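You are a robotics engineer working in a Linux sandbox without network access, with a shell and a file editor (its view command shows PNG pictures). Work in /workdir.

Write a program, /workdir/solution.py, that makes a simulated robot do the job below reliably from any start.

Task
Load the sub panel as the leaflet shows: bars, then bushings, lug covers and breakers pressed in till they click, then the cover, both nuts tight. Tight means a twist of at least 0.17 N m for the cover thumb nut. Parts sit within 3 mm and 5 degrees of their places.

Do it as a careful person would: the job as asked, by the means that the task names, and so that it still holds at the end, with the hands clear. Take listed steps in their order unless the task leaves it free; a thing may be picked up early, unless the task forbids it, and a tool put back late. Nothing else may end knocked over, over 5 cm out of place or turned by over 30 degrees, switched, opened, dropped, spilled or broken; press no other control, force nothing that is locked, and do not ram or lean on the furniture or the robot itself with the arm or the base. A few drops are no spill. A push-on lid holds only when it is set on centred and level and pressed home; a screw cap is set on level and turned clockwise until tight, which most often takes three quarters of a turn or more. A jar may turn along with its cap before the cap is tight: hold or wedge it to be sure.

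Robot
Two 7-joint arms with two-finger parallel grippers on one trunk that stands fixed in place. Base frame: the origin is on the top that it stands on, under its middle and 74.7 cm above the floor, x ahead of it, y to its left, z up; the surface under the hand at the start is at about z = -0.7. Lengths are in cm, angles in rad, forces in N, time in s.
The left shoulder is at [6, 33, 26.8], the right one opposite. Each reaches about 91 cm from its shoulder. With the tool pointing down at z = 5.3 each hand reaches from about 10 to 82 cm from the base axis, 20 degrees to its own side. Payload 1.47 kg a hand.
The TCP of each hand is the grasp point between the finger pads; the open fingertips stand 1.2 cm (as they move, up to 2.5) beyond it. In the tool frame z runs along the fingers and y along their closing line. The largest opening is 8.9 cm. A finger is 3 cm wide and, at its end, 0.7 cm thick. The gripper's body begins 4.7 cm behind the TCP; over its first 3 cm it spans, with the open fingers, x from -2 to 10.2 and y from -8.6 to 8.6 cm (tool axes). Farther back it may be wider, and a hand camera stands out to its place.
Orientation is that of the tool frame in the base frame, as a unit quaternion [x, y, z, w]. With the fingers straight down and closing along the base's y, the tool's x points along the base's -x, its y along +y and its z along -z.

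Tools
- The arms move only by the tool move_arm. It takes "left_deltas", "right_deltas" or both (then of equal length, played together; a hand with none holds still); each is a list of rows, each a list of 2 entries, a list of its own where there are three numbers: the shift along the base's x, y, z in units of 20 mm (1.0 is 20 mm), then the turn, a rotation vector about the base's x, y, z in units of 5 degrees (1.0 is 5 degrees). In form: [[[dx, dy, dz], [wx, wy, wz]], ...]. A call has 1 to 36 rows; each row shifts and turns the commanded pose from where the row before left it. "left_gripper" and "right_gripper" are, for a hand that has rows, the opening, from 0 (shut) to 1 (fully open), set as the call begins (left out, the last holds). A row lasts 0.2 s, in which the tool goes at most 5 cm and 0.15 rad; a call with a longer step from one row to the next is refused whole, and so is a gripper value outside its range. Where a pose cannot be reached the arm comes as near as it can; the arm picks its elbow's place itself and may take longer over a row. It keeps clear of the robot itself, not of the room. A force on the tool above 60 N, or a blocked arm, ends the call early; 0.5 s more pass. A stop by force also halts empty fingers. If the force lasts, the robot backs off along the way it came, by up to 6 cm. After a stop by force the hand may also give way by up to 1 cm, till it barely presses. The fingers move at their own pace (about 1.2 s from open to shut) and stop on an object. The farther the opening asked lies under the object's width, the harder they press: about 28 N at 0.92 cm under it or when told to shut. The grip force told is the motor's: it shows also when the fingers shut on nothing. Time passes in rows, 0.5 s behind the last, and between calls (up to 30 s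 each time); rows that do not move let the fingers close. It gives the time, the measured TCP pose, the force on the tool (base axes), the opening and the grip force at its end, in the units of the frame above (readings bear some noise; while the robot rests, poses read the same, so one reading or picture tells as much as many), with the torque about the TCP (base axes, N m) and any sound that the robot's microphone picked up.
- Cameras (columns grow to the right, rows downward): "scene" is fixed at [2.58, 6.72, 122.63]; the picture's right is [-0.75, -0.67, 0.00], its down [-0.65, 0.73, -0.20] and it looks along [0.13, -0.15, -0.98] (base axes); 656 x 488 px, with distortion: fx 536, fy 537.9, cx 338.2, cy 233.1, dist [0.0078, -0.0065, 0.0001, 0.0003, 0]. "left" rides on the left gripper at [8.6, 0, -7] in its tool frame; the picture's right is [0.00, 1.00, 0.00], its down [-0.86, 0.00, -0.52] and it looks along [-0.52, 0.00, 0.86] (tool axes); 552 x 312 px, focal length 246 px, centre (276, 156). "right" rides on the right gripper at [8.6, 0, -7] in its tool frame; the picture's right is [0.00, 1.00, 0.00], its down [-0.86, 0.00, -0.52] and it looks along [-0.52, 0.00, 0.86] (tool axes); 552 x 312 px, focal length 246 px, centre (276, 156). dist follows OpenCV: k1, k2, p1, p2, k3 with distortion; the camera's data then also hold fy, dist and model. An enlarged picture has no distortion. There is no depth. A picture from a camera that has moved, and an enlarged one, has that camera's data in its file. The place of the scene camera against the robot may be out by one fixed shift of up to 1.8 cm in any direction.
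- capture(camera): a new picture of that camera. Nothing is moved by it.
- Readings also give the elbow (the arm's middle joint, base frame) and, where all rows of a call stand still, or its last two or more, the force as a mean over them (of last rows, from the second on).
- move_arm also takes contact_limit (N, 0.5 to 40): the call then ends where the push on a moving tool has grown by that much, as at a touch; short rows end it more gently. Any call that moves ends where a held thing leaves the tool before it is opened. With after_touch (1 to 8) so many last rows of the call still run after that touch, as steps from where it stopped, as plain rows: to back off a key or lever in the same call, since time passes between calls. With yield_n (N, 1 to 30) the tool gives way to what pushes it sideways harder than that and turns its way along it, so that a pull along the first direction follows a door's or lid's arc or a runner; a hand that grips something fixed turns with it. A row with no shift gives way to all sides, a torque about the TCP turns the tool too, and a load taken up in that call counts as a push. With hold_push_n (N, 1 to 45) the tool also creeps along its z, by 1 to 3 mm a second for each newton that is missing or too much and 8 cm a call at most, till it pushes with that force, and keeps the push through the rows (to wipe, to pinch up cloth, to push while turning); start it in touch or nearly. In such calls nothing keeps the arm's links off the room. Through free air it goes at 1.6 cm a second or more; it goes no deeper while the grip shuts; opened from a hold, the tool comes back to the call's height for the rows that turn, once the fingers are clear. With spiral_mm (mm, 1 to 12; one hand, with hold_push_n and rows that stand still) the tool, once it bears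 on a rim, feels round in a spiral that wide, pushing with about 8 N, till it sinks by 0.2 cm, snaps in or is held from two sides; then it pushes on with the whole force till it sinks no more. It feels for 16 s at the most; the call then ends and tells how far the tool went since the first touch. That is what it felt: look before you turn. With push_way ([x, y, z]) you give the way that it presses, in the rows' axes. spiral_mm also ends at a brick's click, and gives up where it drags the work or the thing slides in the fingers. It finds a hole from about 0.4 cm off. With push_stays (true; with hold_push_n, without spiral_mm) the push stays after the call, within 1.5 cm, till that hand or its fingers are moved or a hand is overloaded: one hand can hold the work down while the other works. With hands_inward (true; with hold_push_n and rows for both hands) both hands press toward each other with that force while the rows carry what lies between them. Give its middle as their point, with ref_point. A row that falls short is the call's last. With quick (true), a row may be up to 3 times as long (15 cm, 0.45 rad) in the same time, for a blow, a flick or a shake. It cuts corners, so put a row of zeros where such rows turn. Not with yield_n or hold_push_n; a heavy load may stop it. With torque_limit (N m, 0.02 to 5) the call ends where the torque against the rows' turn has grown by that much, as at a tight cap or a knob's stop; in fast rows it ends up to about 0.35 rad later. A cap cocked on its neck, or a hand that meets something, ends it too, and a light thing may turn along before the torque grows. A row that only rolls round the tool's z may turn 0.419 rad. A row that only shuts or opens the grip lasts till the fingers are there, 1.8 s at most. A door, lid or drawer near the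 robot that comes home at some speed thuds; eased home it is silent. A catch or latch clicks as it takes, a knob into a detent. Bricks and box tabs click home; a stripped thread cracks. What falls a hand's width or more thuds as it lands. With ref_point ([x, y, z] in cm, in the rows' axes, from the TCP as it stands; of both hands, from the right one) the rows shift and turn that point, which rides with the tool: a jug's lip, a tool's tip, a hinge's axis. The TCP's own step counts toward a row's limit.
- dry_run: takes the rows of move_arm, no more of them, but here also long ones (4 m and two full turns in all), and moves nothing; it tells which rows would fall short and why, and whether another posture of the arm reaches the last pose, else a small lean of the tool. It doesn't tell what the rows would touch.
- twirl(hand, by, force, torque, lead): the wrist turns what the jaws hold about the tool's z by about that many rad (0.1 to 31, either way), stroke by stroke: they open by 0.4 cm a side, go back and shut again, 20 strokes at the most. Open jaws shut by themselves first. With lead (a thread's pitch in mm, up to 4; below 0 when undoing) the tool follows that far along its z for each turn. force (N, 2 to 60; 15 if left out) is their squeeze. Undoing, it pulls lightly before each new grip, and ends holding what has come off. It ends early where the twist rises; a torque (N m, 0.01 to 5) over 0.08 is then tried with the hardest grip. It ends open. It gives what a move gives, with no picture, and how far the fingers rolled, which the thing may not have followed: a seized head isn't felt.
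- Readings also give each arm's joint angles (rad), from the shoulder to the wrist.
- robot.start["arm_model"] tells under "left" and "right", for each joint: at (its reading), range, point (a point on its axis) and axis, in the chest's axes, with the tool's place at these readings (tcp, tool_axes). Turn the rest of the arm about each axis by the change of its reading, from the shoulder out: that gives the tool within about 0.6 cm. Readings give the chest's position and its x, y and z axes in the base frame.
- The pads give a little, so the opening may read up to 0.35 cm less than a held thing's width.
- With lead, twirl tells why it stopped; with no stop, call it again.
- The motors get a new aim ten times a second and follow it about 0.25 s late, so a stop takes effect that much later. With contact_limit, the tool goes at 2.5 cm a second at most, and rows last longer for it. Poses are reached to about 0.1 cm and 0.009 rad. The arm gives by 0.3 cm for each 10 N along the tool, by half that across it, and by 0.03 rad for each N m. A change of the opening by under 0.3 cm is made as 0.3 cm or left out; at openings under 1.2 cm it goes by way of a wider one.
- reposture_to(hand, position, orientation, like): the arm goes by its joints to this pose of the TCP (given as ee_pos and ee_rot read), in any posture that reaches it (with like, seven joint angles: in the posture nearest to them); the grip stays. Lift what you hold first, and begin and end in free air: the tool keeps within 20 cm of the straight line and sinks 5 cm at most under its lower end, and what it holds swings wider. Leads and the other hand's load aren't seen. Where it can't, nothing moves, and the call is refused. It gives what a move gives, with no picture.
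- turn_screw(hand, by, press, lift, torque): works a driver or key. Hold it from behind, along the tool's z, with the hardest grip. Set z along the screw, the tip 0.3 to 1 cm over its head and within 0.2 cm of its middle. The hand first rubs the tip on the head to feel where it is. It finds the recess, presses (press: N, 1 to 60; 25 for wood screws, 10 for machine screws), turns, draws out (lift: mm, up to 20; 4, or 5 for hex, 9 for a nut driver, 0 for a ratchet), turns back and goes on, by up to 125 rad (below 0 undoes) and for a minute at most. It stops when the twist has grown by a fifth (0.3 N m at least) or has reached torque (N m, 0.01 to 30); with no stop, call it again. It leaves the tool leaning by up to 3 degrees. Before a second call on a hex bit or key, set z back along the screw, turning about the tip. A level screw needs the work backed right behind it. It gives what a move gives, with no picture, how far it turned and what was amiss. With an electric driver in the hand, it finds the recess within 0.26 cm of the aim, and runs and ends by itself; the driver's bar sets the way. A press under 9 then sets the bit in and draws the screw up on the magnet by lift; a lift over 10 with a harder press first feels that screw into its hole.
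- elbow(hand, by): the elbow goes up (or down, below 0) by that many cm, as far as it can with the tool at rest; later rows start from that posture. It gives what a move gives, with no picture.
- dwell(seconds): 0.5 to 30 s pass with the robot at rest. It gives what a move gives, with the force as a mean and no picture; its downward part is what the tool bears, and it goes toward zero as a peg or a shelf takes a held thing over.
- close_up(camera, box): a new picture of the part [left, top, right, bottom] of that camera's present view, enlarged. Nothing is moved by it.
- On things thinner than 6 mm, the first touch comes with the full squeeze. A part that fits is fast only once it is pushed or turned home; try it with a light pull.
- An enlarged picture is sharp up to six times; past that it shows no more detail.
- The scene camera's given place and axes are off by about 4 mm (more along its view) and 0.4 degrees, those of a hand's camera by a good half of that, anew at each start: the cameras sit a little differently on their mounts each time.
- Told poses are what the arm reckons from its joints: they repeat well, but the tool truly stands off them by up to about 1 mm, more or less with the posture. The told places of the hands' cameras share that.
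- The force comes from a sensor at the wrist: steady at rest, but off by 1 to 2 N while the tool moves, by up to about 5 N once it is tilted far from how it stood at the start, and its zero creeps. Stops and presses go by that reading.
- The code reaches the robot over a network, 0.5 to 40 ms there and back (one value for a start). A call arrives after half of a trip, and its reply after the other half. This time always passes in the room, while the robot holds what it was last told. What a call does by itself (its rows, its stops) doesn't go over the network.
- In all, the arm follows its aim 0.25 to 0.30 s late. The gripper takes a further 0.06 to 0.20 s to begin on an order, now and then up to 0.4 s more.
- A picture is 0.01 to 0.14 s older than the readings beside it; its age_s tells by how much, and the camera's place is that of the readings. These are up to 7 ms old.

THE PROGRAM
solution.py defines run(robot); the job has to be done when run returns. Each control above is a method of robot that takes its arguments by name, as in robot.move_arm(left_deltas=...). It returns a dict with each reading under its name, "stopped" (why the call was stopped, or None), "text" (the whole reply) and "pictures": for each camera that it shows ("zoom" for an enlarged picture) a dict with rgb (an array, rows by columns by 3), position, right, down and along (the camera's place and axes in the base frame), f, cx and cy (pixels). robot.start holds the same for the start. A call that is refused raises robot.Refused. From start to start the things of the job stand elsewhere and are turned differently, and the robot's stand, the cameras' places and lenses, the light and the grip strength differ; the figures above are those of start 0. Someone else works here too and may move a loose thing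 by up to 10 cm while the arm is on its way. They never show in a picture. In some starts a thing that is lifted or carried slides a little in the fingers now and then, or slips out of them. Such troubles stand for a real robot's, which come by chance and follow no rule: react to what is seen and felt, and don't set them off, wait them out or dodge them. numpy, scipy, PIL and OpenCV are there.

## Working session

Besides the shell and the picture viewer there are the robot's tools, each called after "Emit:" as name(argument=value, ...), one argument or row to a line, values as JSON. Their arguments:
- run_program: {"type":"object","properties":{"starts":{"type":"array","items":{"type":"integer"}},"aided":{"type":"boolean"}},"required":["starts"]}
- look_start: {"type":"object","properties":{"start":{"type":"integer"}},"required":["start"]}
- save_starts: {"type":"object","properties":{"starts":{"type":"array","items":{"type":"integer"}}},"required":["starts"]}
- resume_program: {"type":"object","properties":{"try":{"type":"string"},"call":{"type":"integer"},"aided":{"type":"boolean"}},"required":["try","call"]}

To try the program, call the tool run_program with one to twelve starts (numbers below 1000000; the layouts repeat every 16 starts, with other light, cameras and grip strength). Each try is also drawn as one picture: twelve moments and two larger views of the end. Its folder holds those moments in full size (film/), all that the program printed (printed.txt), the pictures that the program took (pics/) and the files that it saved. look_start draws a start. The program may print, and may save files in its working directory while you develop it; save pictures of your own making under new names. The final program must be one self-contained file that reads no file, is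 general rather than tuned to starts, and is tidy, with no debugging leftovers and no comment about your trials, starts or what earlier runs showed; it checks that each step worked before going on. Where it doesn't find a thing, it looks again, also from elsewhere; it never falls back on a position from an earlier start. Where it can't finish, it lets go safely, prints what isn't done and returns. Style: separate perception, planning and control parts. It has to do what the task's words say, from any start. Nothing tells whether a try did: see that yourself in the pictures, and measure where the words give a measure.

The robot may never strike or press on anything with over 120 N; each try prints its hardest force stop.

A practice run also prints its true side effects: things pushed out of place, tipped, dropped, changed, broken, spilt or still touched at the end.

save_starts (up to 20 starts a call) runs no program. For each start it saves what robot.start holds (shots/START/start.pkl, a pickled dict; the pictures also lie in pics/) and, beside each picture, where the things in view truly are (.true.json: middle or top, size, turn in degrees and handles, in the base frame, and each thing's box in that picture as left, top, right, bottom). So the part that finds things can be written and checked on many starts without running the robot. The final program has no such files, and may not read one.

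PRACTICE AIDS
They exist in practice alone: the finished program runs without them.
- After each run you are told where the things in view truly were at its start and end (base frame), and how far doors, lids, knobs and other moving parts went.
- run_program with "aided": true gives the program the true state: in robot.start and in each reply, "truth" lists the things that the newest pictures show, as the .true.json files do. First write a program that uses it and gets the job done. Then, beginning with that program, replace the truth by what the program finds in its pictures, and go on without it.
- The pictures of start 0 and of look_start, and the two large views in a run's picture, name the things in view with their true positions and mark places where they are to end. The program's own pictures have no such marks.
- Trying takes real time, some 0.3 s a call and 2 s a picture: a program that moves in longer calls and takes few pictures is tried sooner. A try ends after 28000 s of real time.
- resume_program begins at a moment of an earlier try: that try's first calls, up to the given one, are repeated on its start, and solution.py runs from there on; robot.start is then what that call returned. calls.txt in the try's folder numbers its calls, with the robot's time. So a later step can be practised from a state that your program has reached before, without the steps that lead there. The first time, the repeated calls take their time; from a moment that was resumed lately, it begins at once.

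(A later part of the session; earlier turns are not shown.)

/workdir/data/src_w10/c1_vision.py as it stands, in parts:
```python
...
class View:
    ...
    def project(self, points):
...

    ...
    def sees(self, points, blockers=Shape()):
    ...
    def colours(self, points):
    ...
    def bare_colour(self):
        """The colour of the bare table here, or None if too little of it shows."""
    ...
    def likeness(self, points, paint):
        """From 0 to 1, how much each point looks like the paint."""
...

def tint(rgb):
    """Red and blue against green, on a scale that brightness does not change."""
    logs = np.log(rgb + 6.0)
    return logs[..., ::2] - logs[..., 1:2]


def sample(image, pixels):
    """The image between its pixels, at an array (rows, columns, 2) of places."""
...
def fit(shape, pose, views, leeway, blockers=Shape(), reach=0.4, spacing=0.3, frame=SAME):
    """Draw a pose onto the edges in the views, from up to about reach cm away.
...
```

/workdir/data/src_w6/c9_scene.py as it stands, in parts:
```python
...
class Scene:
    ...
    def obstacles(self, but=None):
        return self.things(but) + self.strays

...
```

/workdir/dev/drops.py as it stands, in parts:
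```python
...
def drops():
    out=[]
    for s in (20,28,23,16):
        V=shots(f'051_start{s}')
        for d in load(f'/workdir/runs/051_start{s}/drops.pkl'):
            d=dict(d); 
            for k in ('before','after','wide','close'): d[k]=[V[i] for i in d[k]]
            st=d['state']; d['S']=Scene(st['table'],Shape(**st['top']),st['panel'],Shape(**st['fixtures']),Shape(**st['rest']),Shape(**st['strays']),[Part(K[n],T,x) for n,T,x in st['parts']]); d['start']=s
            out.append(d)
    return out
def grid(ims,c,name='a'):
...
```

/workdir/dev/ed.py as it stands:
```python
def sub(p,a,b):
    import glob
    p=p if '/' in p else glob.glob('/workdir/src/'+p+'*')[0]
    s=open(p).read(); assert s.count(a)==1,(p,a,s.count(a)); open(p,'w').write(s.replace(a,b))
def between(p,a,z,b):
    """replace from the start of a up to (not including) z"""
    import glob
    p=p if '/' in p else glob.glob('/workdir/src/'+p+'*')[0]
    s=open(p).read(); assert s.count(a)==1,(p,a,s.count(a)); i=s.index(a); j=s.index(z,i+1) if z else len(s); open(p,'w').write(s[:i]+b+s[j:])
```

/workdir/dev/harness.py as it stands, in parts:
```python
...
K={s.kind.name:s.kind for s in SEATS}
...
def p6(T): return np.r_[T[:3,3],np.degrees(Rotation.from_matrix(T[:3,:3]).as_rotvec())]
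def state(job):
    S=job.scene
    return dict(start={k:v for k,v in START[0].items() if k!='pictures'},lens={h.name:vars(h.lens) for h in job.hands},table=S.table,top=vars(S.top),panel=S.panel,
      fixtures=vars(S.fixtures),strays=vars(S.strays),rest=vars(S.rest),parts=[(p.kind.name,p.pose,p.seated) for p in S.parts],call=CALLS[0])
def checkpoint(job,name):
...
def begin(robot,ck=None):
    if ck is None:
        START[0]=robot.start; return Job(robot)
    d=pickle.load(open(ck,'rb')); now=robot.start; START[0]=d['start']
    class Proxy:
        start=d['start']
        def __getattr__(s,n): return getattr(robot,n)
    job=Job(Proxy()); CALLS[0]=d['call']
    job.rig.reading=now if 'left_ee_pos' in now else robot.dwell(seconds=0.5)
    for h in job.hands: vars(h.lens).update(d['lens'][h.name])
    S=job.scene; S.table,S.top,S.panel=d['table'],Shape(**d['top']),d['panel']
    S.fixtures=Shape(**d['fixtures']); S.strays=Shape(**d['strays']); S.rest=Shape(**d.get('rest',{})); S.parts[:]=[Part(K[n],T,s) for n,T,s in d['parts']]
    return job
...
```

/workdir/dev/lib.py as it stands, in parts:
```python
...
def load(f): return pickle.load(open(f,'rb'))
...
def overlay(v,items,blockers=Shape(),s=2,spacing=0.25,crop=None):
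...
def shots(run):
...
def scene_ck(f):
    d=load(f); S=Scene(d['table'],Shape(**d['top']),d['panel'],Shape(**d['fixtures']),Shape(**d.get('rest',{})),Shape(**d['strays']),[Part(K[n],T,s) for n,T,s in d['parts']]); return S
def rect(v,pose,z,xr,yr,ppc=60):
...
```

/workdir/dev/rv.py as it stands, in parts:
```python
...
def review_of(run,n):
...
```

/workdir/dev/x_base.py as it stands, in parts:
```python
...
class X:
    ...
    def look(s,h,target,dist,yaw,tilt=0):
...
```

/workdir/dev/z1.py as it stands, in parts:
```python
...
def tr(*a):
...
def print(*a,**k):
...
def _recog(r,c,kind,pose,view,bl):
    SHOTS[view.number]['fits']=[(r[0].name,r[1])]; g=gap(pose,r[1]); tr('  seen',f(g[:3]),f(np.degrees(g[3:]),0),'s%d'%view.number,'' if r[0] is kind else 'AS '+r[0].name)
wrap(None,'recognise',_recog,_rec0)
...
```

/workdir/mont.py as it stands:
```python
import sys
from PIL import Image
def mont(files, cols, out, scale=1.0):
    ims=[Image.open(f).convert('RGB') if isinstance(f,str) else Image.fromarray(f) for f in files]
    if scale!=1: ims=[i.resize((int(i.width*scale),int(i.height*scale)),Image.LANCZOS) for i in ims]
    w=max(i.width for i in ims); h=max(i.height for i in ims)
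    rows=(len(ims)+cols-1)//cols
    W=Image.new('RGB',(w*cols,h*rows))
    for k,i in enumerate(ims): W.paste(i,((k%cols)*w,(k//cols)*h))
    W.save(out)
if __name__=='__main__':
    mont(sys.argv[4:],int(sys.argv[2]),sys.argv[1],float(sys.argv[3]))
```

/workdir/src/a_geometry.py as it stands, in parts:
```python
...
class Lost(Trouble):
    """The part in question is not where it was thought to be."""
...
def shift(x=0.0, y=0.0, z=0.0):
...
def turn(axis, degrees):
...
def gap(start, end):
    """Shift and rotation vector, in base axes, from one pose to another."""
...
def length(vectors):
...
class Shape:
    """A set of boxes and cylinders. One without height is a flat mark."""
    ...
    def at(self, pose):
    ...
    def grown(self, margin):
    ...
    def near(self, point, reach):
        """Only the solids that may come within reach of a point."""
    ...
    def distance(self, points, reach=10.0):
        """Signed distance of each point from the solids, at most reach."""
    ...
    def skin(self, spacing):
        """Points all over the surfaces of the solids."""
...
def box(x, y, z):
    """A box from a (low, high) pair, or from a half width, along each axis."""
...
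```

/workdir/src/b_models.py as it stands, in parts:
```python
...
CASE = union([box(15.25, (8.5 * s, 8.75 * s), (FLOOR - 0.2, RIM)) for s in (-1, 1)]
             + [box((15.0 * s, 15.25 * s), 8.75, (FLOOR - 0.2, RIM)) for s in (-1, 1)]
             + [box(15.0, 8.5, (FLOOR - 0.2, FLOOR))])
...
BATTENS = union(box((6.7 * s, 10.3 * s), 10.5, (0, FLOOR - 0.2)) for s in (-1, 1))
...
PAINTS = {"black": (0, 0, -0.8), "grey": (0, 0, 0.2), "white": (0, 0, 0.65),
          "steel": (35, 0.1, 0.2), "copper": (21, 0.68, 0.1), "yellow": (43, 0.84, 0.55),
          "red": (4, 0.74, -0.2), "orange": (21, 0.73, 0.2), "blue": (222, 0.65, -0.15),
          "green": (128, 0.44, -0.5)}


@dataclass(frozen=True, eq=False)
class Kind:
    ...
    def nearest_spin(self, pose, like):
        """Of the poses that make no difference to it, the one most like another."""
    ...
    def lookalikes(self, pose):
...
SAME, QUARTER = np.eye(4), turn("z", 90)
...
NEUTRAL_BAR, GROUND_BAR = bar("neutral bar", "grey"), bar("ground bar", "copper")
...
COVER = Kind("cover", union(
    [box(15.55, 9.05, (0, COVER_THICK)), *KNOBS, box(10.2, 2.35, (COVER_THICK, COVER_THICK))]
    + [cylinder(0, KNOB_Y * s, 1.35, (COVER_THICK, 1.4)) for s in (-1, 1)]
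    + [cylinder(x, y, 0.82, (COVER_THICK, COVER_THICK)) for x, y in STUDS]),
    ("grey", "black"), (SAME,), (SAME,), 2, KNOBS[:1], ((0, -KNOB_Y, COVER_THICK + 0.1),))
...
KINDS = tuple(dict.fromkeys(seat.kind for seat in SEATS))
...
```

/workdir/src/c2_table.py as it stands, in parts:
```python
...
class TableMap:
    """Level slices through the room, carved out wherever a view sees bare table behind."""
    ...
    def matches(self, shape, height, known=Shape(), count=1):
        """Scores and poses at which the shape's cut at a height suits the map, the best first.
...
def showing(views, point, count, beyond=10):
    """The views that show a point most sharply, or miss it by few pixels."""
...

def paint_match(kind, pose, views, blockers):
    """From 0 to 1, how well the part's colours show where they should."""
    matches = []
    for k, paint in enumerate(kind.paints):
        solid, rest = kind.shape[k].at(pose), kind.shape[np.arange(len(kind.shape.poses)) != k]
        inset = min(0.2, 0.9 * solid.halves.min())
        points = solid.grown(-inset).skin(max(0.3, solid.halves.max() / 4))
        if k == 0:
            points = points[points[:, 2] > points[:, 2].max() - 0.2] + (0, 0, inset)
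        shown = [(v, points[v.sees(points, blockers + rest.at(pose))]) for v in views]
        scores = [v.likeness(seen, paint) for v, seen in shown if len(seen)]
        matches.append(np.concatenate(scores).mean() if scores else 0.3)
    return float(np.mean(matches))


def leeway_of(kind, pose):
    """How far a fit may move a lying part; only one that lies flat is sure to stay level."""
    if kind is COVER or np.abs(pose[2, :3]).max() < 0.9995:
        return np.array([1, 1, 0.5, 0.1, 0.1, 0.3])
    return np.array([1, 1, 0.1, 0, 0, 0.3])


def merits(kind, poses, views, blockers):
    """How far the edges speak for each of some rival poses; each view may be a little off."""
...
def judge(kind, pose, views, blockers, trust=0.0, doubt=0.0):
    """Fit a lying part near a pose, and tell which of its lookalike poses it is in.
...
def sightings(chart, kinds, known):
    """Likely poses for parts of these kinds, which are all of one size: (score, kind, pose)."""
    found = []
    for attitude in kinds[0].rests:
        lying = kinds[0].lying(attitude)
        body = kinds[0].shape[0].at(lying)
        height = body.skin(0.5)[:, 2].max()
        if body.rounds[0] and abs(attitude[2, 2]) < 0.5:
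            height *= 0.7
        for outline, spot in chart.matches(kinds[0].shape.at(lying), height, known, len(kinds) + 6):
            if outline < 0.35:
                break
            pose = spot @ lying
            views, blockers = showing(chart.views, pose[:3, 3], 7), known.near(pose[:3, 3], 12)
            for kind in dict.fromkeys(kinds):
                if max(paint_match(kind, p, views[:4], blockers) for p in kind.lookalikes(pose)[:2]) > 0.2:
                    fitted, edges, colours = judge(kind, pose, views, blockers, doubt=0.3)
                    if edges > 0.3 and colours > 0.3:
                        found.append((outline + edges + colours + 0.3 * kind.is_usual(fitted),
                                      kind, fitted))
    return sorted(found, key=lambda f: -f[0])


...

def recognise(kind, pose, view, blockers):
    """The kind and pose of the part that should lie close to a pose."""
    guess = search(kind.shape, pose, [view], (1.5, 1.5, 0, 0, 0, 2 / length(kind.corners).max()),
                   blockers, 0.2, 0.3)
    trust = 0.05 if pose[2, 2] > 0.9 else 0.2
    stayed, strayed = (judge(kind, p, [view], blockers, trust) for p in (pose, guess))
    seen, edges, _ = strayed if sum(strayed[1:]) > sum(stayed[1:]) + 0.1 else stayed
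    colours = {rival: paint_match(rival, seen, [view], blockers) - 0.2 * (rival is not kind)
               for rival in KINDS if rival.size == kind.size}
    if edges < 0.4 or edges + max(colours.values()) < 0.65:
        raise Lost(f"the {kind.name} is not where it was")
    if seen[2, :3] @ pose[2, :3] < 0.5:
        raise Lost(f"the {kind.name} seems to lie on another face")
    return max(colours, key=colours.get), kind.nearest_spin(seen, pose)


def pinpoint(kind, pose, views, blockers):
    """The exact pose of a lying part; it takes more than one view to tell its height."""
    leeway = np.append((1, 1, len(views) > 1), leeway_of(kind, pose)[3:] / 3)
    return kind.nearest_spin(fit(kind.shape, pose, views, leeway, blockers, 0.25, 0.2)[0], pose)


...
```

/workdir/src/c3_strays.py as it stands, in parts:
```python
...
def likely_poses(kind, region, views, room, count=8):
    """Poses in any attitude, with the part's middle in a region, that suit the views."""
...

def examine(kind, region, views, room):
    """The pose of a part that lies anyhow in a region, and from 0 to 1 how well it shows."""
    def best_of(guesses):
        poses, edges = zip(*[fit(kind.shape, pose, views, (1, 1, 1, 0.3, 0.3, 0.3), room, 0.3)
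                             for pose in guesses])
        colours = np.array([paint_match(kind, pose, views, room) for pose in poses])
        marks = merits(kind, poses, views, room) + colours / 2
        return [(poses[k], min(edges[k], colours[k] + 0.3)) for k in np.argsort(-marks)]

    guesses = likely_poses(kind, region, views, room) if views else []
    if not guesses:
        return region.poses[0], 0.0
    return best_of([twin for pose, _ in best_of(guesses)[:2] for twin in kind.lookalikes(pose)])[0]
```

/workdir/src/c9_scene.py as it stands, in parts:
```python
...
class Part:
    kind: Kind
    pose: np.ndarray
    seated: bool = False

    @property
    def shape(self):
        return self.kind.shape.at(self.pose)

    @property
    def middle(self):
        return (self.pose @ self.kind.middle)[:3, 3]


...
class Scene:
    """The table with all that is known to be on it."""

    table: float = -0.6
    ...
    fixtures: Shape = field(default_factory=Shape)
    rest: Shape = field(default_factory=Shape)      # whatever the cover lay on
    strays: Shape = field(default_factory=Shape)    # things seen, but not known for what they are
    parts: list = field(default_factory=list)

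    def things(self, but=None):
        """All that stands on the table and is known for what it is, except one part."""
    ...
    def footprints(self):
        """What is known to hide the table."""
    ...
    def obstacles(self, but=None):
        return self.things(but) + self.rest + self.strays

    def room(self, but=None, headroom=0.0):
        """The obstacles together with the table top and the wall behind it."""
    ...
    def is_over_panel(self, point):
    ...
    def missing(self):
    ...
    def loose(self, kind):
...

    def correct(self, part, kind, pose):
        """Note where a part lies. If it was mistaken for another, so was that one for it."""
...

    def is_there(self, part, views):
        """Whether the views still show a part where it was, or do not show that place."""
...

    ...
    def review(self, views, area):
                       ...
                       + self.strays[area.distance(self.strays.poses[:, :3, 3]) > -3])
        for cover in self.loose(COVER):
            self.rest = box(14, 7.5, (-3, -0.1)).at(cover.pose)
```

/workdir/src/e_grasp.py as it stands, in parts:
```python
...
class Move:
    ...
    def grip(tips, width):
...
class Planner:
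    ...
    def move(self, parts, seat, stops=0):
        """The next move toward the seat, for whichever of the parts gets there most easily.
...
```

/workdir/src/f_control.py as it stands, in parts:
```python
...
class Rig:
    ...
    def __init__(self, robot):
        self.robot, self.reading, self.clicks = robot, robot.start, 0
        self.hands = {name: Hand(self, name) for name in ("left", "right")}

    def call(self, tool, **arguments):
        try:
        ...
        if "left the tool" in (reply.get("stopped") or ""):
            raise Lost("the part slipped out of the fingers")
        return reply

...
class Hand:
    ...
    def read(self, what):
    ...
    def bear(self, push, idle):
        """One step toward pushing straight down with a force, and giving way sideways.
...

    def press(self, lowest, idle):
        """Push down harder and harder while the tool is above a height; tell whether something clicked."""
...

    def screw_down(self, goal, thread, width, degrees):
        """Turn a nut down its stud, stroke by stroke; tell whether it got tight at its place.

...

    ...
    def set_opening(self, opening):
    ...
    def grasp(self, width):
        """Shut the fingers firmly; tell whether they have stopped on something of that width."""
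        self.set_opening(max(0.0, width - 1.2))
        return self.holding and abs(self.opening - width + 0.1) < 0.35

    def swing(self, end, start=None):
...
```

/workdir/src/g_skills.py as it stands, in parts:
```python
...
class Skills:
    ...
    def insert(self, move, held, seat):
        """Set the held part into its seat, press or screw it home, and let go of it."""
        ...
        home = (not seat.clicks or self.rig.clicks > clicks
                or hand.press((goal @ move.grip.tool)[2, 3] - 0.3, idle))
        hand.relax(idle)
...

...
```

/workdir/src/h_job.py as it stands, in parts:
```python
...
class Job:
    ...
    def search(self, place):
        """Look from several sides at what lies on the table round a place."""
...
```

```bash
cd /workdir && cat dev/rv.py; sed -n 5,97p src/c2_table.py
```

```text
from lib import *
def review_of(run,n):
    f=glob.glob(f'/workdir/runs/{run}*/rv_{n}.pkl')[0]; d=load(f); S=scene_ck(f); V=shots(run); 
    lens={}
    for h,l in d['lens'].items():
        lens[h]=Lens(); vars(lens[h]).update(l)
    views=[V[i] for i in d['views']]
    for v in views: v.lens=lens[v.hand]
    return S,views,Shape(**d['area'])
class TableMap:
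    """Level slices through the room, carved out wherever a view sees bare table behind."""

    def __init__(self, views, table, area, cell):
        self.views, self.table, self.area, self.cell = views, table, area, cell
        self.low = area.poses[0, :2, 3] - area.halves[0, :2]
        self.size = tuple(np.ceil(2 * area.halves[0, :2] / cell).astype(int))
        self.slices = {}

    def places(self, height):
        """The middles of all cells at a height over the table: (rows, columns, 3)."""
        x, y = np.meshgrid(*[self.low[k] + self.cell * np.arange(self.size[k]) for k in (0, 1)])
        return np.dstack([x, y, np.full_like(x, self.table + height)])

    def slice(self, height):
        """1 where something may be at that height over the table, 0 where nothing is."""
        height = round(height, 1)
        if height not in self.slices:
            filled = np.ones(self.size[::-1], np.float32)
            for view in self.views:
                lens = np.diag([view.focal, view.focal, 1.0])
                lens[:2, 2] = view.centre
                grid = np.diag([self.cell, self.cell, 0.0])
                grid[:, 2] = np.append(self.low, self.table + height) - view.eye
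                mapping = lens @ view.camera[:3, :3].T @ grid
                seen = cv2.warpPerspective(view.clutter, mapping, self.size, borderValue=1,
                                           flags=cv2.INTER_LINEAR | cv2.WARP_INVERSE_MAP)
                depth = (mapping[2, 0] * np.arange(self.size[0]) + mapping[2, 2]
                         + mapping[2, 1] * np.arange(self.size[1])[:, None])
                np.minimum(filled, seen, out=filled, where=depth > 0)
            self.slices[height] = filled
        return self.slices[height]

    def matches(self, shape, height, known=Shape(), count=1):
        """Scores and poses at which the shape's cut at a height suits the map, the best first.

        Cells that the known things take up speak neither for nor against it.
        """
        filled = self.slice(height).copy()
        filled[known.distance(self.places(height), 1) < 0.2] = 0.4
        section = shape.cut(height - 0.1)
        radius = length(shape.skin(1.0)[:, :2]).max()
        cells = int(radius / self.cell) + 6
        x, y = np.meshgrid(*[self.cell * np.arange(-cells, cells + 1)] * 2)
        points = np.dstack([x, y, np.full_like(x, height)])
        best, yaws, first = np.full_like(filled, -1), np.zeros_like(filled), None
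        for yaw in np.linspace(0, 360, 4 * int(0.7 * radius / self.cell + 1), endpoint=False):
            away = section.at(turn("z", yaw)).distance(points) / self.cell
            inside, ring = away < -0.5, (away > 1) & (away < 4)
            if first is None:
                first = inside
            elif (first != inside).sum() < 3:
                break
            kernel = np.float32(inside / inside.sum() - ring / ring.sum())
            scores = cv2.filter2D(filled, -1, kernel, borderType=cv2.BORDER_REPLICATE)
            yaws[scores > best] = yaw
            best = np.maximum(best, scores)
        found = []
        for _ in range(count):
            _, score, _, cell = cv2.minMaxLoc(best)
            place = self.low + self.cell * np.array(cell)
            found.append((score, shift(*place, self.table) @ turn("z", yaws[cell[::-1]])))
            cv2.circle(best, cell, int(0.6 * radius / self.cell) + 2, -1, -1)
        return found

    def boxes(self, mask, heights):
        """An upright box round each patch of a mask, the largest first."""
        contours, _ = cv2.findContours(np.uint8(mask), cv2.RETR_EXTERNAL, cv2.CHAIN_APPROX_SIMPLE)
        found = []
        for contour in sorted(contours, key=cv2.contourArea, reverse=True):
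            middle, size, yaw = cv2.minAreaRect(contour)
            place = shift(*self.low + self.cell * np.array(middle), self.table) @ turn("z", yaw)
            found.append(box(*(np.array(size) + 1) * self.cell / 2, heights).at(place))
        return union(found)

    def table_top(self):
        """A tall box over the table's top."""
        return self.boxes(ndimage.binary_opening(self.slice(0) < 0.3, iterations=3), 500)[0]

    def unexplained(self, known, top):
        """Low boxes round whatever is neither bare table nor a known thing."""
        places = self.places(0.8)
        unknown = ((self.slice(0.8) > 0.5) & (known.distance(places, 2) > 0.6)
                   & (top.distance(places) < -3) & (self.area.distance(places) < -3))
        return self.boxes(ndimage.binary_opening(unknown), (0, 1.4))


def showing(views, point, count, beyond=10):
    """The views that show a point most sharply, or miss it by few pixels."""
    return sorted((v for v in views if v.frames(v.project(point), -beyond)
                   and (point - v.eye) @ v.camera[:3, 2] > 0), key=lambda v: -v.scale(point))[:count]
```

```bash
cd /workdir && cat > dev/r.py <<'E'
from rv import *
from drops import grid
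for n in (119,211):
    S,views,area=review_of('053_start42',n)
    chart=TableMap(views,S.table,area,0.25); k=GROUND_BAR; known=S.footprints()
    lying=k.lying(SAME)
    for o,spot in chart.matches(k.shape.at(lying),1.6,known,7):
        if length(spot[:2,3]-(1.1,-19.8))<4:
            pose=spot@lying; vs=showing(views,pose[:3,3],7); bl=known.near(pose[:3,3],12)
            f,e,c=judge(k,pose,vs,bl,doubt=0.3)
            print(n,o,p6(spot),paint_match(k,pose,vs[:4],bl),p6(f),e,c, known.distance(k.shape[0].at(f).grown(-0.4).skin(1)).min())
ims=[overlay(v,[(k.shape,pose)],bl,1,0.3) for v in vs[:3]]
grid(ims,3)
E
python3 dev/r.py
```

```text
119 0.9624879956245422 [  1.25  -19.75   -0.715   0.      0.     54.   ] 0.17142395173409056 [  1.077 -19.841  -0.727   0.      0.     54.897] 0.7328927516937256 0.18908194025416103 1.0735725
211 0.9791197776794434 [  1.144 -19.721  -0.715   0.      0.     54.   ] 0.30146546439278166 [  1.097 -19.808  -0.685  -0.     -0.     55.145] 0.795525312423706 0.29401543718383527 1.0905727
```

View /workdir/pics/a.png

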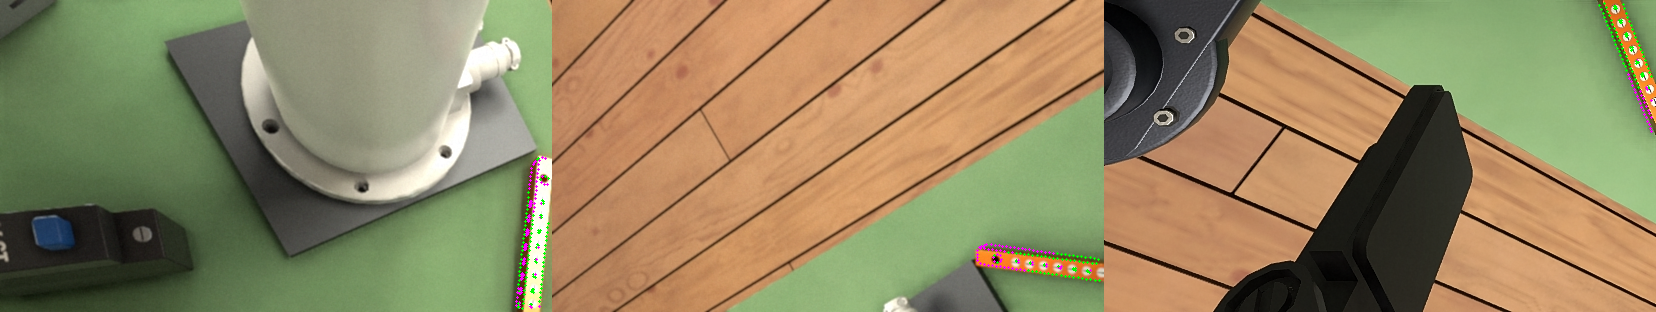

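```bash
cd /workdir && ls runs | tail -45 | tr '\n' ' '; df -h /workdir | tail -1; cat > dev/t_paint.py <<'E'
from rv import *
NAME={'neutral bar':'silver neutral bar','ground bar':'copper ground bar','60 A breaker':'black double breaker','30 A breaker':'gray double breaker','20 A breaker':'gray single breaker','15 A breaker':'black single breaker','GFI breaker':'white single breaker','bushing':'black cable bushing','lug cover':'yellow lug cover','thumb nut':'cover thumb nut','cover':'gray panel cover'}
INV={v:k for k,v in NAME.items()}
def samples(kind,pose,views,bl):
    out=[]
    for k in range(len(kind.paints)):
        solid, rest = kind.shape[k].at(pose), kind.shape[np.arange(len(kind.shape.poses)) != k]
        inset = min(0.2, 0.9 * solid.halves.min())
        points = solid.grown(-inset).skin(max(0.3, solid.halves.max() / 4))
        top=points[points[:, 2] > points[:, 2].max() - 0.2] + (0, 0, inset)
        r={}
        for nm,P in (('all',points),('top',top if k==0 else points)):
            r[nm]=[]
            for v in views:
                s=P[v.sees(P,bl+rest.at(pose))]
                if len(s): r[nm].append((v.colours(s),v.lens.grey,v.bare_colour,sample(v.clutter,v.project(s)[None])[0]))
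        out.append(r)
    return out
if __name__=='__main__':
  D=[]
  for run in sys.argv[2:]:
    run=run.split('/')[-1]
    try:
        n=min(int(f.split('_')[-1][:-4]) for f in glob.glob(f'/workdir/runs/{run}/rv_*.pkl')); m=min(int(f.split('_')[-1][:-4]) for f in glob.glob(f'/workdir/runs/{run}/ck_*.pkl'))
        S,views,area=review_of(run,n); S=scene_ck(f'/workdir/runs/{run}/ck_{m}.pkl')
    except Exception as e: print(run,'skip'); continue
    if run=='053_start42': S.parts.append(Part(GROUND_BAR,shift(1.09,-19.82,-0.7)@turn('z',55)))
    for p in S.parts:
        if p.kind is not COVER: D.append((run,'far',p.kind.name,samples(p.kind,p.pose,showing(views,p.middle,7),S.things(p).near(p.middle,12))))
    for v in shots(run):
        if 'prior' in v.d and len(v.d.get('fits',[]))==1 and v.opening>0.4:
            nme,T=v.d['fits'][0]; c=(T@K[nme].middle)[:3,3]
            t=[INV[t['name']] for t in v.truth if t['name'] in INV and length(np.array(t['centre'])-c)<0.6]
            if t and c[2]<S.table+4 and not S.is_over_panel(c) and K[t[0]].size==K[nme].size and nme!='cover': D.append((run,v.number,t[0],samples(K[t[0]],T,[v],(CASE+BATTENS).at(S.panel))))
  pickle.dump(D,open(f'/workdir/data/paint_{sys.argv[1]}.pkl','wb')); print(len(D))
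E
(OMP_NUM_THREADS=1 python3 dev/t_paint.py a runs/053_* runs/052_* & OMP_NUM_THREADS=1 python3 dev/t_paint.py b runs/04[0-9]_*; wait) | tr '\n' ' '
```

```text
039_start19 040_start18 040_start20 040_start21 040_start22 040_start23 040_start24 040_start25 040_start26 041_start16 042_start24 043_start24 044_start24 045_start22 045_start24 045_start26 045_start29 046_start18 047_start32 047_start34 047_start35 047_start36 047_start37 047_start38 047_start39 047_start40 048_start37 049_start37 050_start37 051_start16 051_start20 051_start23 051_start28 052_start27 052_start28 052_start29 053_start33 053_start41 053_start42 053_start43 053_start44 053_start45 053_start46 053_start47 053_start53 /dev/vda        252G   11G   71G  13% /
052_start29 skip 348 040_start26 skip 041_start16 skip 042_start24 skip 043_start24 skip 044_start24 skip 045_start22 skip 045_start24 skip 045_start26 skip 045_start29 skip 046_start18 skip 048_start37 skip 049_start37 skip 527 
```

```bash
cd /workdir && cat > dev/t_paint2.py <<'E'
from lib import *
D=load('/workdir/data/paint_a.pkl')+load('/workdir/data/paint_b.pkl')
def like(s,paint,glare=0):
    colours,grey,bare,clutter=s
    hue, saturation, lightness = PAINTS[paint]
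    balanced = np.float32(colours / np.exp(np.insert(grey, 1, 0)))
    hues, saturations, _ = cv2.cvtColor(balanced[None], cv2.COLOR_RGB2HSV)[0].T
    chroma = saturations * np.exp(1j * np.radians(hues - hue))
    off = np.hypot((chroma.real - saturation) / (0.11 + 0.12 * saturation), chroma.imag / (0.11+glare*0.05*saturation))
    if bare is not None:
        light = np.log((colours.max(1) + 1) / bare[1])
        off = np.hypot(off, (np.maximum(light, -0.8) - lightness) / (0.5+glare*saturation))
    return np.exp(-off ** 2 / 2) * clutter
def score(kind,S,mode):
    m=[]
    for paint,r in zip(kind.paints,S):
        x=[like(s,paint,mode[2]) for s in r[mode[0]]]
        if not x: m.append(0.3); continue
        x=np.sort(np.concatenate(x)); m.append(x[int(len(x)*mode[1]):].mean())
    return np.mean(m)
for mode in [('top',0,0),('top',0,1),('all',0,1),('all',0.3,1),('all',0.5,1),('top',0.5,1)]:
  for rng in ('far','near'):
    T=[];M=[]
    for run,w,n,S in D:
        if (w=='far')!=(rng=='far'): continue
        k=K[n]; t=score(k,S,mode); r=[score(q,S,mode) for q in KINDS if q.size==k.size and q is not k]
        T.append((round(t,2),n[:4])); 
        if r: M.append((round(t-max(r),2),n[:4]))
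    print(mode,rng,len(T),'med %.2f'%np.median([t for t,_ in T]),' '.join('%.2f%s'%t for t in sorted(T)[:5]),'| med %.2f'%np.median([t for t,_ in M]),' '.join('%.2f%s'%t for t in sorted(M)[:6]))
E
python3 dev/t_paint2.py
```

```text
('top', 0, 0) far 364 med 0.70 0.15grou 0.34lug  0.36bush 0.36thum 0.38grou | med 0.58 -0.21grou 0.0520 A 0.1315 A 0.1920 A 0.20GFI  0.20GFI 
('top', 0, 0) near 511 med 0.71 0.0760 A 0.0760 A 0.0760 A 0.0860 A 0.0860 A | med 0.54 -0.3360 A -0.3360 A -0.3360 A -0.3260 A -0.3260 A -0.3260 A
('top', 0, 1) far 364 med 0.75 0.24grou 0.36bush 0.39lug  0.40bush 0.40bush | med 0.64 -0.12grou 0.0820 A 0.2020 A 0.20GFI  0.20GFI  0.2115 A
('top', 0, 1) near 511 med 0.78 0.10thum 0.22thum 0.22thum 0.2360 A 0.2360 A | med 0.62 -0.1760 A -0.1760 A -0.1760 A -0.1660 A -0.1660 A -0.1660 A
('all', 0, 1) far 364 med 0.67 0.23grou 0.31bush 0.33bush 0.3615 A 0.39bush | med 0.53 -0.10grou 0.1120 A 0.18GFI  0.18GFI  0.2020 A 0.20GFI 
('all', 0, 1) near 511 med 0.69 0.11thum 0.20thum 0.21thum 0.22thum 0.22thum | med 0.57 -0.0715 A -0.07GFI  0.01GFI  0.0315 A 0.0460 A 0.0560 A
('all', 0.3, 1) far 364 med 0.82 0.33grou 0.44bush 0.4515 A 0.47bush 0.53thum | med 0.67 -0.15grou 0.1120 A 0.23GFI  0.2520 A 0.2615 A 0.26GFI 
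('all', 0.3, 1) near 511 med 0.79 0.14thum 0.24thum 0.24thum 0.25thum 0.2760 A | med 0.61 -0.1015 A -0.06GFI  -0.0215 A -0.0260 A -0.0160 A 0.0060 A
('all', 0.5, 1) far 364 med 0.88 0.46grou 0.5315 A 0.56thum 0.58bush 0.59bush | med 0.70 -0.18grou 0.1420 A 0.2620 A 0.28GFI  0.2915 A 0.31GFI 
('all', 0.5, 1) near 511 med 0.84 0.16thum 0.25thum 0.25thum 0.26thum 0.2960 A | med 0.64 -0.1160 A -0.1015 A -0.1060 A -0.0960 A -0.0860 A -0.0860 A
('top', 0.5, 1) far 364 med 0.89 0.48grou 0.54thum 0.5515 A 0.61bush 0.61lug  | med 0.75 -0.19grou 0.1320 A 0.2420 A 0.2515 A 0.27GFI  0.2815 A
('top', 0.5, 1) near 511 med 0.86 0.13thum 0.23thum 0.23thum 0.24thum 0.2660 A | med 0.65 -0.1960 A -0.1960 A -0.1960 A -0.1860 A -0.1860 A -0.1760 A
```

```bash
cd /workdir && cat > dev/r.py <<'E'
from lib import *
D=load('/workdir/data/paint_a.pkl')+load('/workdir/data/paint_b.pkl')
def hsl(s):
    colours,grey,bare,clutter=s
    b=np.float32(colours / np.exp(np.insert(grey, 1, 0))); h,sa,_=cv2.cvtColor(b[None], cv2.COLOR_RGB2HSV)[0].T
    c=sa*np.exp(1j*np.radians(h)); c=np.median(c.real)+1j*np.median(c.imag)
    return c,np.median(np.log((colours.max(1)+1)/bare[1])) if bare is not None else np.nan,np.mean(clutter)
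R=defaultdict(list)
for run,w,n,S in D:
    for p,r in zip(K[n].paints,S):
        for s in r['top']:
            R[p,n[:4]].append(hsl(s))
            if (run,w)==('053_start53',136) or (run,w,n)==('053_start42','far','ground bar'): c,l,cl=hsl(s); print(run,p,len(s[0]),np.median(s[0],0),s[1],s[2],'h%.0f s%.2f l%.2f'%(np.degrees(np.angle(c)),abs(c),l))
for (p,n),L in sorted(R.items()):
    c=np.array([x[0] for x in L])*np.exp(-1j*np.radians(PAINTS[p][0])); l=np.array([x[1] for x in L]); q=(2,16,50,84,98)
    print(p,n,len(L),'re',np.percentile(c.real,q).round(2),'im',np.percentile(c.imag,q).round(2),'l',np.nanpercentile(l,q).round(1),'cl',np.percentile([x[2] for x in L],(2,16)).round(1))
E
python3 dev/r.py
```

```text
053_start42 copper 10 [249.  248.  212.5] [ 0.027 -0.091] [104.614 131.876  87.151] h83 s0.06 l0.64
053_start42 copper 18 [251.  241.5 184.5] [ 0.013 -0.099] [109.765 137.324  90.298] h52 s0.18 l0.61
053_start42 copper 16 [247.  245.5 226.5] [ 0.027 -0.091] [109.457 137.592  90.863] h-161 s0.03 l0.59
053_start42 copper 18 [247.  149.5  67.5] [ 0.013 -0.099] [102.337 128.057  84.139] h27 s0.69 l0.66
053_start42 copper 18 [163.5 160.5 138.5] [ 0.027 -0.091] [139.236 174.437 116.405] h83 s0.05 l-0.06
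053_start42 copper 12 [227.5 137.5  69. ] [ 0.013 -0.099] [108.337 135.753  89.427] h22 s0.65 l0.52
053_start53 black 54 [127.5 117.  101.5] [ 0.089 -0.112] [77.826 88.105 55.225] h48 s0.03 l0.38
053_start53 red 42 [150.5  24.   33. ] [ 0.089 -0.112] [77.826 88.105 55.225] h-7 s0.83 l0.54
black 15 A 419 re [-0.05 -0.01  0.02  0.05  0.08] im [-0.06 -0.02 -0.01  0.02  0.06] l [-1.2 -1.  -0.8 -0.4  0. ] cl [0.8 1. ]
black 60 A 225 re [-0.04 -0.01  0.03  0.06  0.08] im [-0.05 -0.03 -0.01  0.02  0.04] l [-1.2 -1.  -0.8 -0.3  0.4] cl [0.9 1. ]
black GFI  149 re [-0.02  0.01  0.04  0.08  0.12] im [-0.04 -0.    0.02  0.08  0.15] l [-1.6 -1.3 -0.9 -0.4  0.2] cl [0.8 1. ]
black bush 396 re [-0.02  0.    0.03  0.06  0.11] im [-0.01  0.01  0.04  0.08  0.16] l [-1.4 -1.1 -0.9 -0.6 -0.1] cl [0.8 0.9]
blue 15 A 327 re [0.31 0.54 0.66 0.73 0.78] im [-0.11 -0.06 -0.02  0.02  0.06] l [-0.9 -0.5 -0.1  0.2  0.4] cl [1. 1.]
copper grou 204 re [0.03 0.57 0.67 0.76 0.84] im [-0.12 -0.04  0.    0.06  0.11] l [-0.3 -0.1  0.1  0.4  0.8] cl [0.9 1. ]
green 30 A 179 re [0.06 0.31 0.44 0.55 0.61] im [-0.14 -0.09 -0.04  0.01  0.07] l [-1.3 -0.9 -0.4 -0.1  0.1] cl [0.2 0.7]
grey 20 A 224 re [-0.06 -0.03 -0.01  0.    0.01] im [-0.06 -0.04 -0.03 -0.01  0.  ] l [-0.2  0.   0.2  0.4  0.5] cl [1. 1.]
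grey 30 A 213 re [-0.06 -0.03 -0.01  0.    0.02] im [-0.05 -0.04 -0.02 -0.01  0.01] l [-0.1  0.   0.2  0.3  0.5] cl [1. 1.]
grey neut 190 re [-0.06 -0.03  0.    0.04  0.08] im [-0.06 -0.02  0.01  0.05  0.08] l [-0.1  0.   0.2  0.4  0.7] cl [0.9 1. ]
orange 20 A 165 re [0.13 0.58 0.72 0.82 0.96] im [-0.11 -0.09 -0.03  0.04  0.09] l [-0.6 -0.1  0.3  0.5  0.7] cl [1. 1.]
red 60 A 179 re [0.44 0.61 0.71 0.79 0.88] im [-0.17 -0.12 -0.03  0.05  0.13] l [-1.  -0.6 -0.1  0.3  0.5] cl [1. 1.]
steel thum 345 re [-0.08  0.    0.04  0.12  0.22] im [-0.04 -0.02  0.    0.02  0.04] l [-0.2 -0.   0.2  0.4  0.7] cl [0.9 1. ]
white GFI  205 re [-0.08  0.    0.03  0.04  0.06] im [-0.06 -0.01  0.01  0.03  0.04] l [0.3 0.4 0.6 0.7 0.8] cl [0.9 1. ]
yellow lug  343 re [0.54 0.74 0.84 0.95 0.99] im [-0.08 -0.05 -0.01  0.08  0.11] l [0.1 0.4 0.6 0.7 0.9] cl [1. 1.]
```

```bash
cd /workdir && python3 - <<'E'
import re
s=open('dev/t_paint2.py').read()
s=s.replace("return np.exp(-off ** 2 / 2) * clutter","return np.maximum(np.exp(-off ** 2 / 2),0.4*(colours[:,1]>235)*glare) * clutter")
s=s.replace("x[int(len(x)*mode[1]):]","x[int(len(x)*(mode[1] if PAINTS[paint][1]>0.3 else mode[3] if paint=='black' else 0)):]")
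s=re.sub(r"for mode in \[.*\]:","for mode in [('top',0.5,1,0),('top',0.5,1,0.5),('all',0.5,1,0),('all',0.5,1,0.5),('all',0.6,1,0.6)]:",s)
open('dev/t_paint2.py','w').write(s)
E
python3 dev/t_paint2.py
```

```text
('top', 0.5, 1, 0) far 364 med 0.81 0.36bush 0.40bush 0.40bush 0.43bush 0.4515 A | med 0.70 0.1820 A 0.19GFI  0.20GFI  0.23GFI  0.23GFI  0.23grou
('top', 0.5, 1, 0) near 511 med 0.80 0.22thum 0.22thum 0.23thum 0.2560 A 0.2560 A | med 0.65 -0.1560 A -0.1560 A -0.1560 A -0.1460 A -0.1460 A -0.1460 A
('top', 0.5, 1, 0.5) far 364 med 0.86 0.45thum 0.5515 A 0.58GFI  0.59thum 0.60thum | med 0.75 0.1420 A 0.23grou 0.27GFI  0.2820 A 0.31GFI  0.32GFI 
('top', 0.5, 1, 0.5) near 511 med 0.83 0.22thum 0.22thum 0.23thum 0.2660 A 0.2660 A | med 0.66 -0.1460 A -0.1460 A -0.1360 A -0.1360 A -0.1360 A -0.1360 A
('all', 0.5, 1, 0) far 364 med 0.74 0.31bush 0.33bush 0.3915 A 0.39bush 0.41bush | med 0.61 0.18GFI  0.18GFI  0.19GFI  0.20GFI  0.2220 A 0.24GFI 
('all', 0.5, 1, 0) near 511 med 0.72 0.20thum 0.21thum 0.22thum 0.23bush 0.2660 A | med 0.60 -0.0715 A -0.07GFI  0.01GFI  0.0315 A 0.0660 A 0.0760 A
('all', 0.5, 1, 0.5) far 364 med 0.82 0.41neut 0.42neut 0.47thum 0.48neut 0.48neut | med 0.65 0.1720 A 0.2230 A 0.24grou 0.27GFI  0.2820 A 0.29GFI 
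('all', 0.5, 1, 0.5) near 511 med 0.80 0.20thum 0.21thum 0.22thum 0.26thum 0.2960 A | med 0.63 -0.07GFI  0.01GFI  0.0415 A 0.0630 A 0.08GFI  0.0960 A
('all', 0.6, 1, 0.6) far 364 med 0.84 0.41neut 0.42neut 0.47thum 0.48neut 0.48neut | med 0.66 0.1820 A 0.2130 A 0.28GFI  0.29grou 0.3020 A 0.31GFI 
('all', 0.6, 1, 0.6) near 511 med 0.82 0.20thum 0.21thum 0.22thum 0.26thum 0.30thum | med 0.64 -0.07GFI  0.01GFI  0.0230 A 0.0715 A 0.08GFI  0.09GFI 
```

```bash
cd /workdir && cp -r src data/src_w11 && python3 - <<'E'
import sys; sys.path.insert(0,'dev')
from ed import *
between('c1','        off = np.hypot((chroma.real','\n\ndef tint','''        off = np.hypot((chroma.real - saturation) / (0.11 + 0.12 * saturation),
                       chroma.imag / (0.11 + 0.05 * saturation))
        if self.bare_colour is not None:
            light = np.log((colours.max(1) + 1) / self.bare_colour[1])
            off = np.hypot(off, (np.maximum(light, -0.8) - lightness) / (0.5 + saturation))
        glare = 0.4 * (colours[:, 1] > 235)
        return np.maximum(np.exp(-off ** 2 / 2), glare) * sample(self.clutter, self.project(points)[None])[0]
''')
between('c2','def paint_match','\n\ndef leeway_of','''def paint_match(kind, pose, views, blockers):
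    """From 0 to 1, how well the part's colours show where they should.

    A sheen makes any paint look pale, so of those that are not, only the better half counts.
    """
    matches = []
    for k, paint in enumerate(kind.paints):
        solid, rest = kind.shape[k].at(pose), kind.shape[np.arange(len(kind.shape.poses)) != k]
        points = solid.grown(-min(0.2, 0.9 * solid.halves.min())).skin(max(0.3, solid.halves.max() / 4))
        shown = [(v, points[v.sees(points, blockers + rest.at(pose))]) for v in views]
        scores = np.concatenate([v.likeness(seen, paint) for v, seen in shown if len(seen)] or [[0.3]])
        matches.append(np.mean(scores if paint in PALE else scores[scores >= np.median(scores)]))
    return float(np.mean(matches))
''')
sub('b_','''          "green": (128, 0.44, -0.5)}
''','''          "green": (128, 0.44, -0.5)}
PALE = ("grey", "white", "steel")
''')
sub('c2','''                if max(paint_match(kind, p, views[:4], blockers) for p in kind.lookalikes(pose)[:2]) > 0.2:
                    fitted, edges, colours = judge(kind, pose, views, blockers, doubt=0.3)
                    if edges > 0.3 and colours > 0.3:
''','''                if max(paint_match(kind, p, views, blockers) for p in kind.lookalikes(pose)[:2]) > least:
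                    fitted, edges, colours = judge(kind, pose, views, blockers, doubt=0.3)
                    if edges > 0.3 and colours > least:
''')
sub('c2','''            pose = spot @ lying
            views''','''            pose, least = spot @ lying, 0.3 if outline < 0.8 else 0.15
            views''')
between('c2','def recognise','\n\ndef pinpoint','''def recognise(kind, pose, view, blockers):
    """The pose of the part that should lie close to a pose, and how like each kind of its size it looks."""
    guess = search(kind.shape, pose, [view], (1.5, 1.5, 0, 0, 0, 2 / length(kind.corners).max()),
                   blockers, 0.2, 0.3)
    trust = 0.05 if pose[2, 2] > 0.9 else 0.2
    stayed, strayed = (judge(kind, p, [view], blockers, trust) for p in (pose, guess))
    seen, edges, _ = strayed if sum(strayed[1:]) > sum(stayed[1:]) + 0.1 else stayed
    looks = {rival: paint_match(rival, seen, [view], blockers) for rival in KINDS if rival.size == kind.size}
    if edges < 0.4 or edges + max(looks.values()) < 0.65:
        raise Lost(f"the {kind.name} is not where it was")
    if seen[2, :3] @ pose[2, :3] < 0.5:
        raise Lost(f"the {kind.name} seems to lie on another face")
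    return kind.nearest_spin(seen, pose), looks
''')
sub('c9','''    seated: bool = False

    @property
    def shape''','''    seated: bool = False
    looks: dict = field(default_factory=dict)   # how like each kind it was, when last seen from close by

    def lead(self, rival):
        """How much more like its own kind than like another it is known to look."""
        return 0.1 + self.looks.get(self.kind, 0.1) - self.looks.get(rival, 0)

    @property
    def shape''')
between('c9','    def correct(self','    def is_there','''    def correct(self, part, pose, looks):
        """Note where a part lies. If it was mistaken for another, so was that one for it."""
        part.pose, part.looks, kind = pose, looks, max(looks, key=looks.get)
        if kind in self.missing() and part.lead(kind) < 0:
            part.kind = kind
        for other in sorted(self.loose(kind), key=lambda other: other.lead(part.kind)):
            if part.lead(kind) + other.lead(part.kind) < 0:
                other.kind, part.kind = part.kind, kind

''')
# rest -> strays
sub('c9','''    rest: Shape = field(default_factory=Shape)      # whatever the cover lay on
''','')
sub('c9',"self.things(but) + self.rest + self.strays","self.things(but) + self.strays")
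sub('c9','''        for cover in self.loose(COVER):
            self.rest = box(14, 7.5, (-3, -0.1)).at(cover.pose)
''','''        for cover in self.loose(COVER):
            if area.distance(cover.middle) <= -3:   # whatever it lies on
                self.strays += box(14, 7.5, (-3, -0.1)).at(cover.pose)
''')
E
grep -n "strays" src/*.py; grep -n "rest" dev/harness.py dev/lib.py dev/drops.py dev/t_plan.py dev/z1.py | cut -c1-60
```

```text
src/c9_scene.py:33:    strays: Shape = field(default_factory=Shape)    # things seen, but not known for what they are
src/c9_scene.py:52:        return self.things(but) + self.strays
src/c9_scene.py:125:        self.strays = (chart.unexplained(self.footprints(), self.top)
src/c9_scene.py:126:                       + self.strays[area.distance(self.strays.poses[:, :3, 3]) > -3])
src/c9_scene.py:129:                self.strays += box(14, 7.5, (-3, -0.1)).at(cover.pose)
src/g_skills.py:122:            self.scene.strays += box(2, 2, (0, 2.5)).at(shift(*tool[:2, 3], self.scene.table))
src/h_job.py:51:        scene.strays = box((-10, 90), 120, (-5, 11)) + box((49, 90), 120, (0, 28))
src/h_job.py:55:        scene.fixtures, scene.strays = find_leaflet(chart, scene.footprints()), Shape()
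src/h_job.py:57:        for patch in scene.strays.poses[:8]:
src/h_job.py:87:        spots = [frame[:3, 3] + UP for frame, half, _ in self.scene.strays.solids()
src/h_job.py:136:            parts, self.scene.strays = self.find(seat.kind), Shape()
dev/harness.py:24:      fixtures=vars(S.fixtures),strays=var
dev/harness.py:39:    S.fixtures=Shape(**d['fixtures']); S.s
dev/lib.py:21:        m,c=nearest_edges(v,uv,n,2)
dev/lib.py:42:    d=load(f); S=Scene(d['table'],Shape(**d['t
dev/drops.py:9:            st=d['state']; d['S']=Scene(st['t
dev/t_plan.py:19:        if k is COVER: S.rest=box(14,7.5,(-
```

```bash
cd /workdir && python3 - <<'E'
import sys; sys.path.insert(0,'dev')
from ed import *
sub('dev/harness.py',",rest=vars(S.rest)","")
sub('dev/harness.py',"S.strays=Shape(**d['strays']); S.rest=Shape(**d.get('rest',{}));","S.strays=Shape(**d['strays'])+Shape(**d.get('rest',{}));")
sub('dev/lib.py',"Shape(**d.get('rest',{})),Shape(**d['strays'])","Shape(**d['strays'])+Shape(**d.get('rest',{}))")
sub('dev/drops.py',"Shape(**st['rest']),Shape(**st['strays'])","Shape(**st['strays'])+Shape(**st['rest'])")
sub('dev/t_plan.py',"S.rest=box","S.strays=box")
sub('dev/z1.py',"SHOTS[view.number]['fits']=[(r[0].name,r[1])]; g=gap(pose,r[1]); tr('  seen',f(g[:3]),f(np.degrees(g[3:]),0),'s%d'%view.number,'' if r[0] is kind else 'AS '+r[0].name)",
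 "SHOTS[view.number]['fits']=[(kind.name,r[0])]; g=gap(pose,r[0]); tr('  seen',f(g[:3]),f(np.degrees(g[3:]),0),'s%d'%view.number,'' if max(r[1],key=r[1].get) is kind else 'AS '+f(list(r[1].values())))")
sub('f_','''        self.robot, self.reading, self.clicks = robot, robot.start, 0
''','''        self.robot, self.reading, self.clicks = robot, robot.start, 0
        self.slipped = False    # whether the loss of the part that was gripped last has been told
''')
sub('f_','''            raise Lost("the part slipped out of the fingers")
''','''            if not self.slipped:
                self.slipped = True
                raise Lost("the part slipped out of the fingers")
            if tool == "reposture_to":
                return self.call(tool, **arguments)
''')
sub('f_','''        self.set_opening(max(0.0, width - 1.2))
''','''        self.set_opening(max(0.0, width - 1.2))
        self.rig.slipped = False
''')
between('f_','    def press(self','    def screw_down','''    def press(self, lowest, idle, most=50):
        """Push down harder and harder, unless the tool slips or passes a height; tell whether it clicked."""
        clicks, before, load = self.rig.clicks, 0.0, 0.0
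        for _ in range(20):
            if self.rig.clicks == clicks and before - 6 < load < most and self.height > lowest:
                before, load = load, self.bear(min(load + 8, most + 3), idle)[2]
        return self.rig.clicks > clicks

''')
sub('g_',"hand.press((goal @ move.grip.tool)[2, 3] - 0.3, idle))","hand.press((goal @ move.grip.tool)[2, 3] - 0.3, idle, 15 if seat.proud else 50))")
sub('f_',"< 0.55:","< 0.45:")
between('c3','def examine','\n\n\n' if False else None,'''def examine(kind, region, views, room):
    """The pose of a part that lies anyhow in a region, and from 0 to 1 how well it shows."""
    def best_of(guesses):
        poses, edges = zip(*[fit(kind.shape, pose, views, (1, 1, 1, 0.3, 0.3, 0.3), room, 0.3)
                             for pose in guesses])
        colours = np.array([paint_match(kind, pose, views, room) for pose in poses])
        marks = merits(kind, poses, views, room) + colours / 2
        return [(poses[k], min(edges[k], colours[k] + 0.25)) for k in np.argsort(-marks)]

    guesses = likely_poses(kind, region, views, room) if views else []
    if not guesses:
        return region.poses[0], 0.0
    pose, support = best_of([twin for pose, _ in best_of(guesses)[:2] for twin in kind.lookalikes(pose)])[0]
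    skin = kind.shape.at(pose).skin(0.5)
    in_sight = max(view.sees(skin, room).mean() for view in views)
    return pose, min(support, 1.2 * in_sight, 1 + room.distance(skin).min())


''')
E
sed -n 196,253p src/d_motion.py
```

```text
        stones = []
        for height in (5, 12, 22):
            poses = shift(z=height) @ self.chain.tool(between)
            postures, reached = self.chain.follow(between, poses, 10)
            stones.append(postures[reached])
        for bend in (0.9, 1.5):
            aloft = between * (1, 0, 0, 0, 1, 1, 1) + (0, 0, 0, bend, 0, 0, 0)
            stones += [aloft[::2], aloft[::4] * (0, 1, 1, 1, 1, 1, 1)]
        stones = np.concatenate(stones + [between])
        extra = stones[RANDOM.integers(len(stones), size=120)] + RANDOM.normal(0, scatter, (120, 7))
        stones = np.concatenate([stones, extra])
        stones = stones[self.chain.slack(stones) > 0.08]
        return stones[self.clearance(stones, cargo) > margin][:70]

    def route(self, start, goal, cargo, margin=2.5):
        """Postures to pass on a clear way from start to goal, the goal included."""
        ends = self.clearance(np.array([start, goal]), cargo)

        def is_clear(a, b):
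            count = int(np.abs(b - a).max() / 0.05) + 2
            line = a + np.linspace(0, 1, count)[:, None] * (b - a)
            tcp = self.chain.tool(np.concatenate([line, [start, goal]]))[:, :3, 3]
            need = np.minimum(margin, np.min([ends[k] - 0.3 + 0.1 * length(tcp[:-2] - tcp[k - 2])
                                              for k in (0, 1)], axis=0))
            return bool((self.clearance(line, cargo) > need).all())

        if is_clear(start, goal):
            return [goal]
        for scatter in (0.3, 0.6, 0.9):
            nodes = [start, goal, *self._stepping_stones(start, goal, cargo, margin, scatter)]
            queue, done, checks = [(0.0, 0.0, [0])], set(), 0
            while queue and checks < 250:
                _, spent, path = heapq.heappop(queue)
                if path[-1] in done:
                    continue
                checks += 1
                if len(path) > 1 and not is_clear(nodes[path[-2]], nodes[path[-1]]):
                    continue
                if path[-1] == 1:
                    return [nodes[k] for k in path[1:]]
                done.add(path[-1])
                for k in set(range(len(nodes))) - done:
                    cost = spent + 0.3 + length(nodes[k] - nodes[path[-1]])
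                    guess = cost + 1.5 * length(nodes[k] - goal) + 0.3 * (k != 1)
                    heapq.heappush(queue, (guess, cost, path + [k]))
        raise NoWay("no clear way for the arm")


def looking(eye, target, rolls=range(0, 360, 30)):
    """Tool poses whose camera stands at the eye and looks at the target."""
    along = np.subtract(target, eye) / length(np.subtract(target, eye))
    right = np.cross((1, 0, 0), along)
    camera = shift(*eye)
    camera[:3, :3] = np.transpose([right, np.cross(along, right), along * length(right)])
    camera[:3, :3] /= length(right)
    return np.array([camera @ turn("z", roll) @ inverse(CAMERA) for roll in rolls])
```

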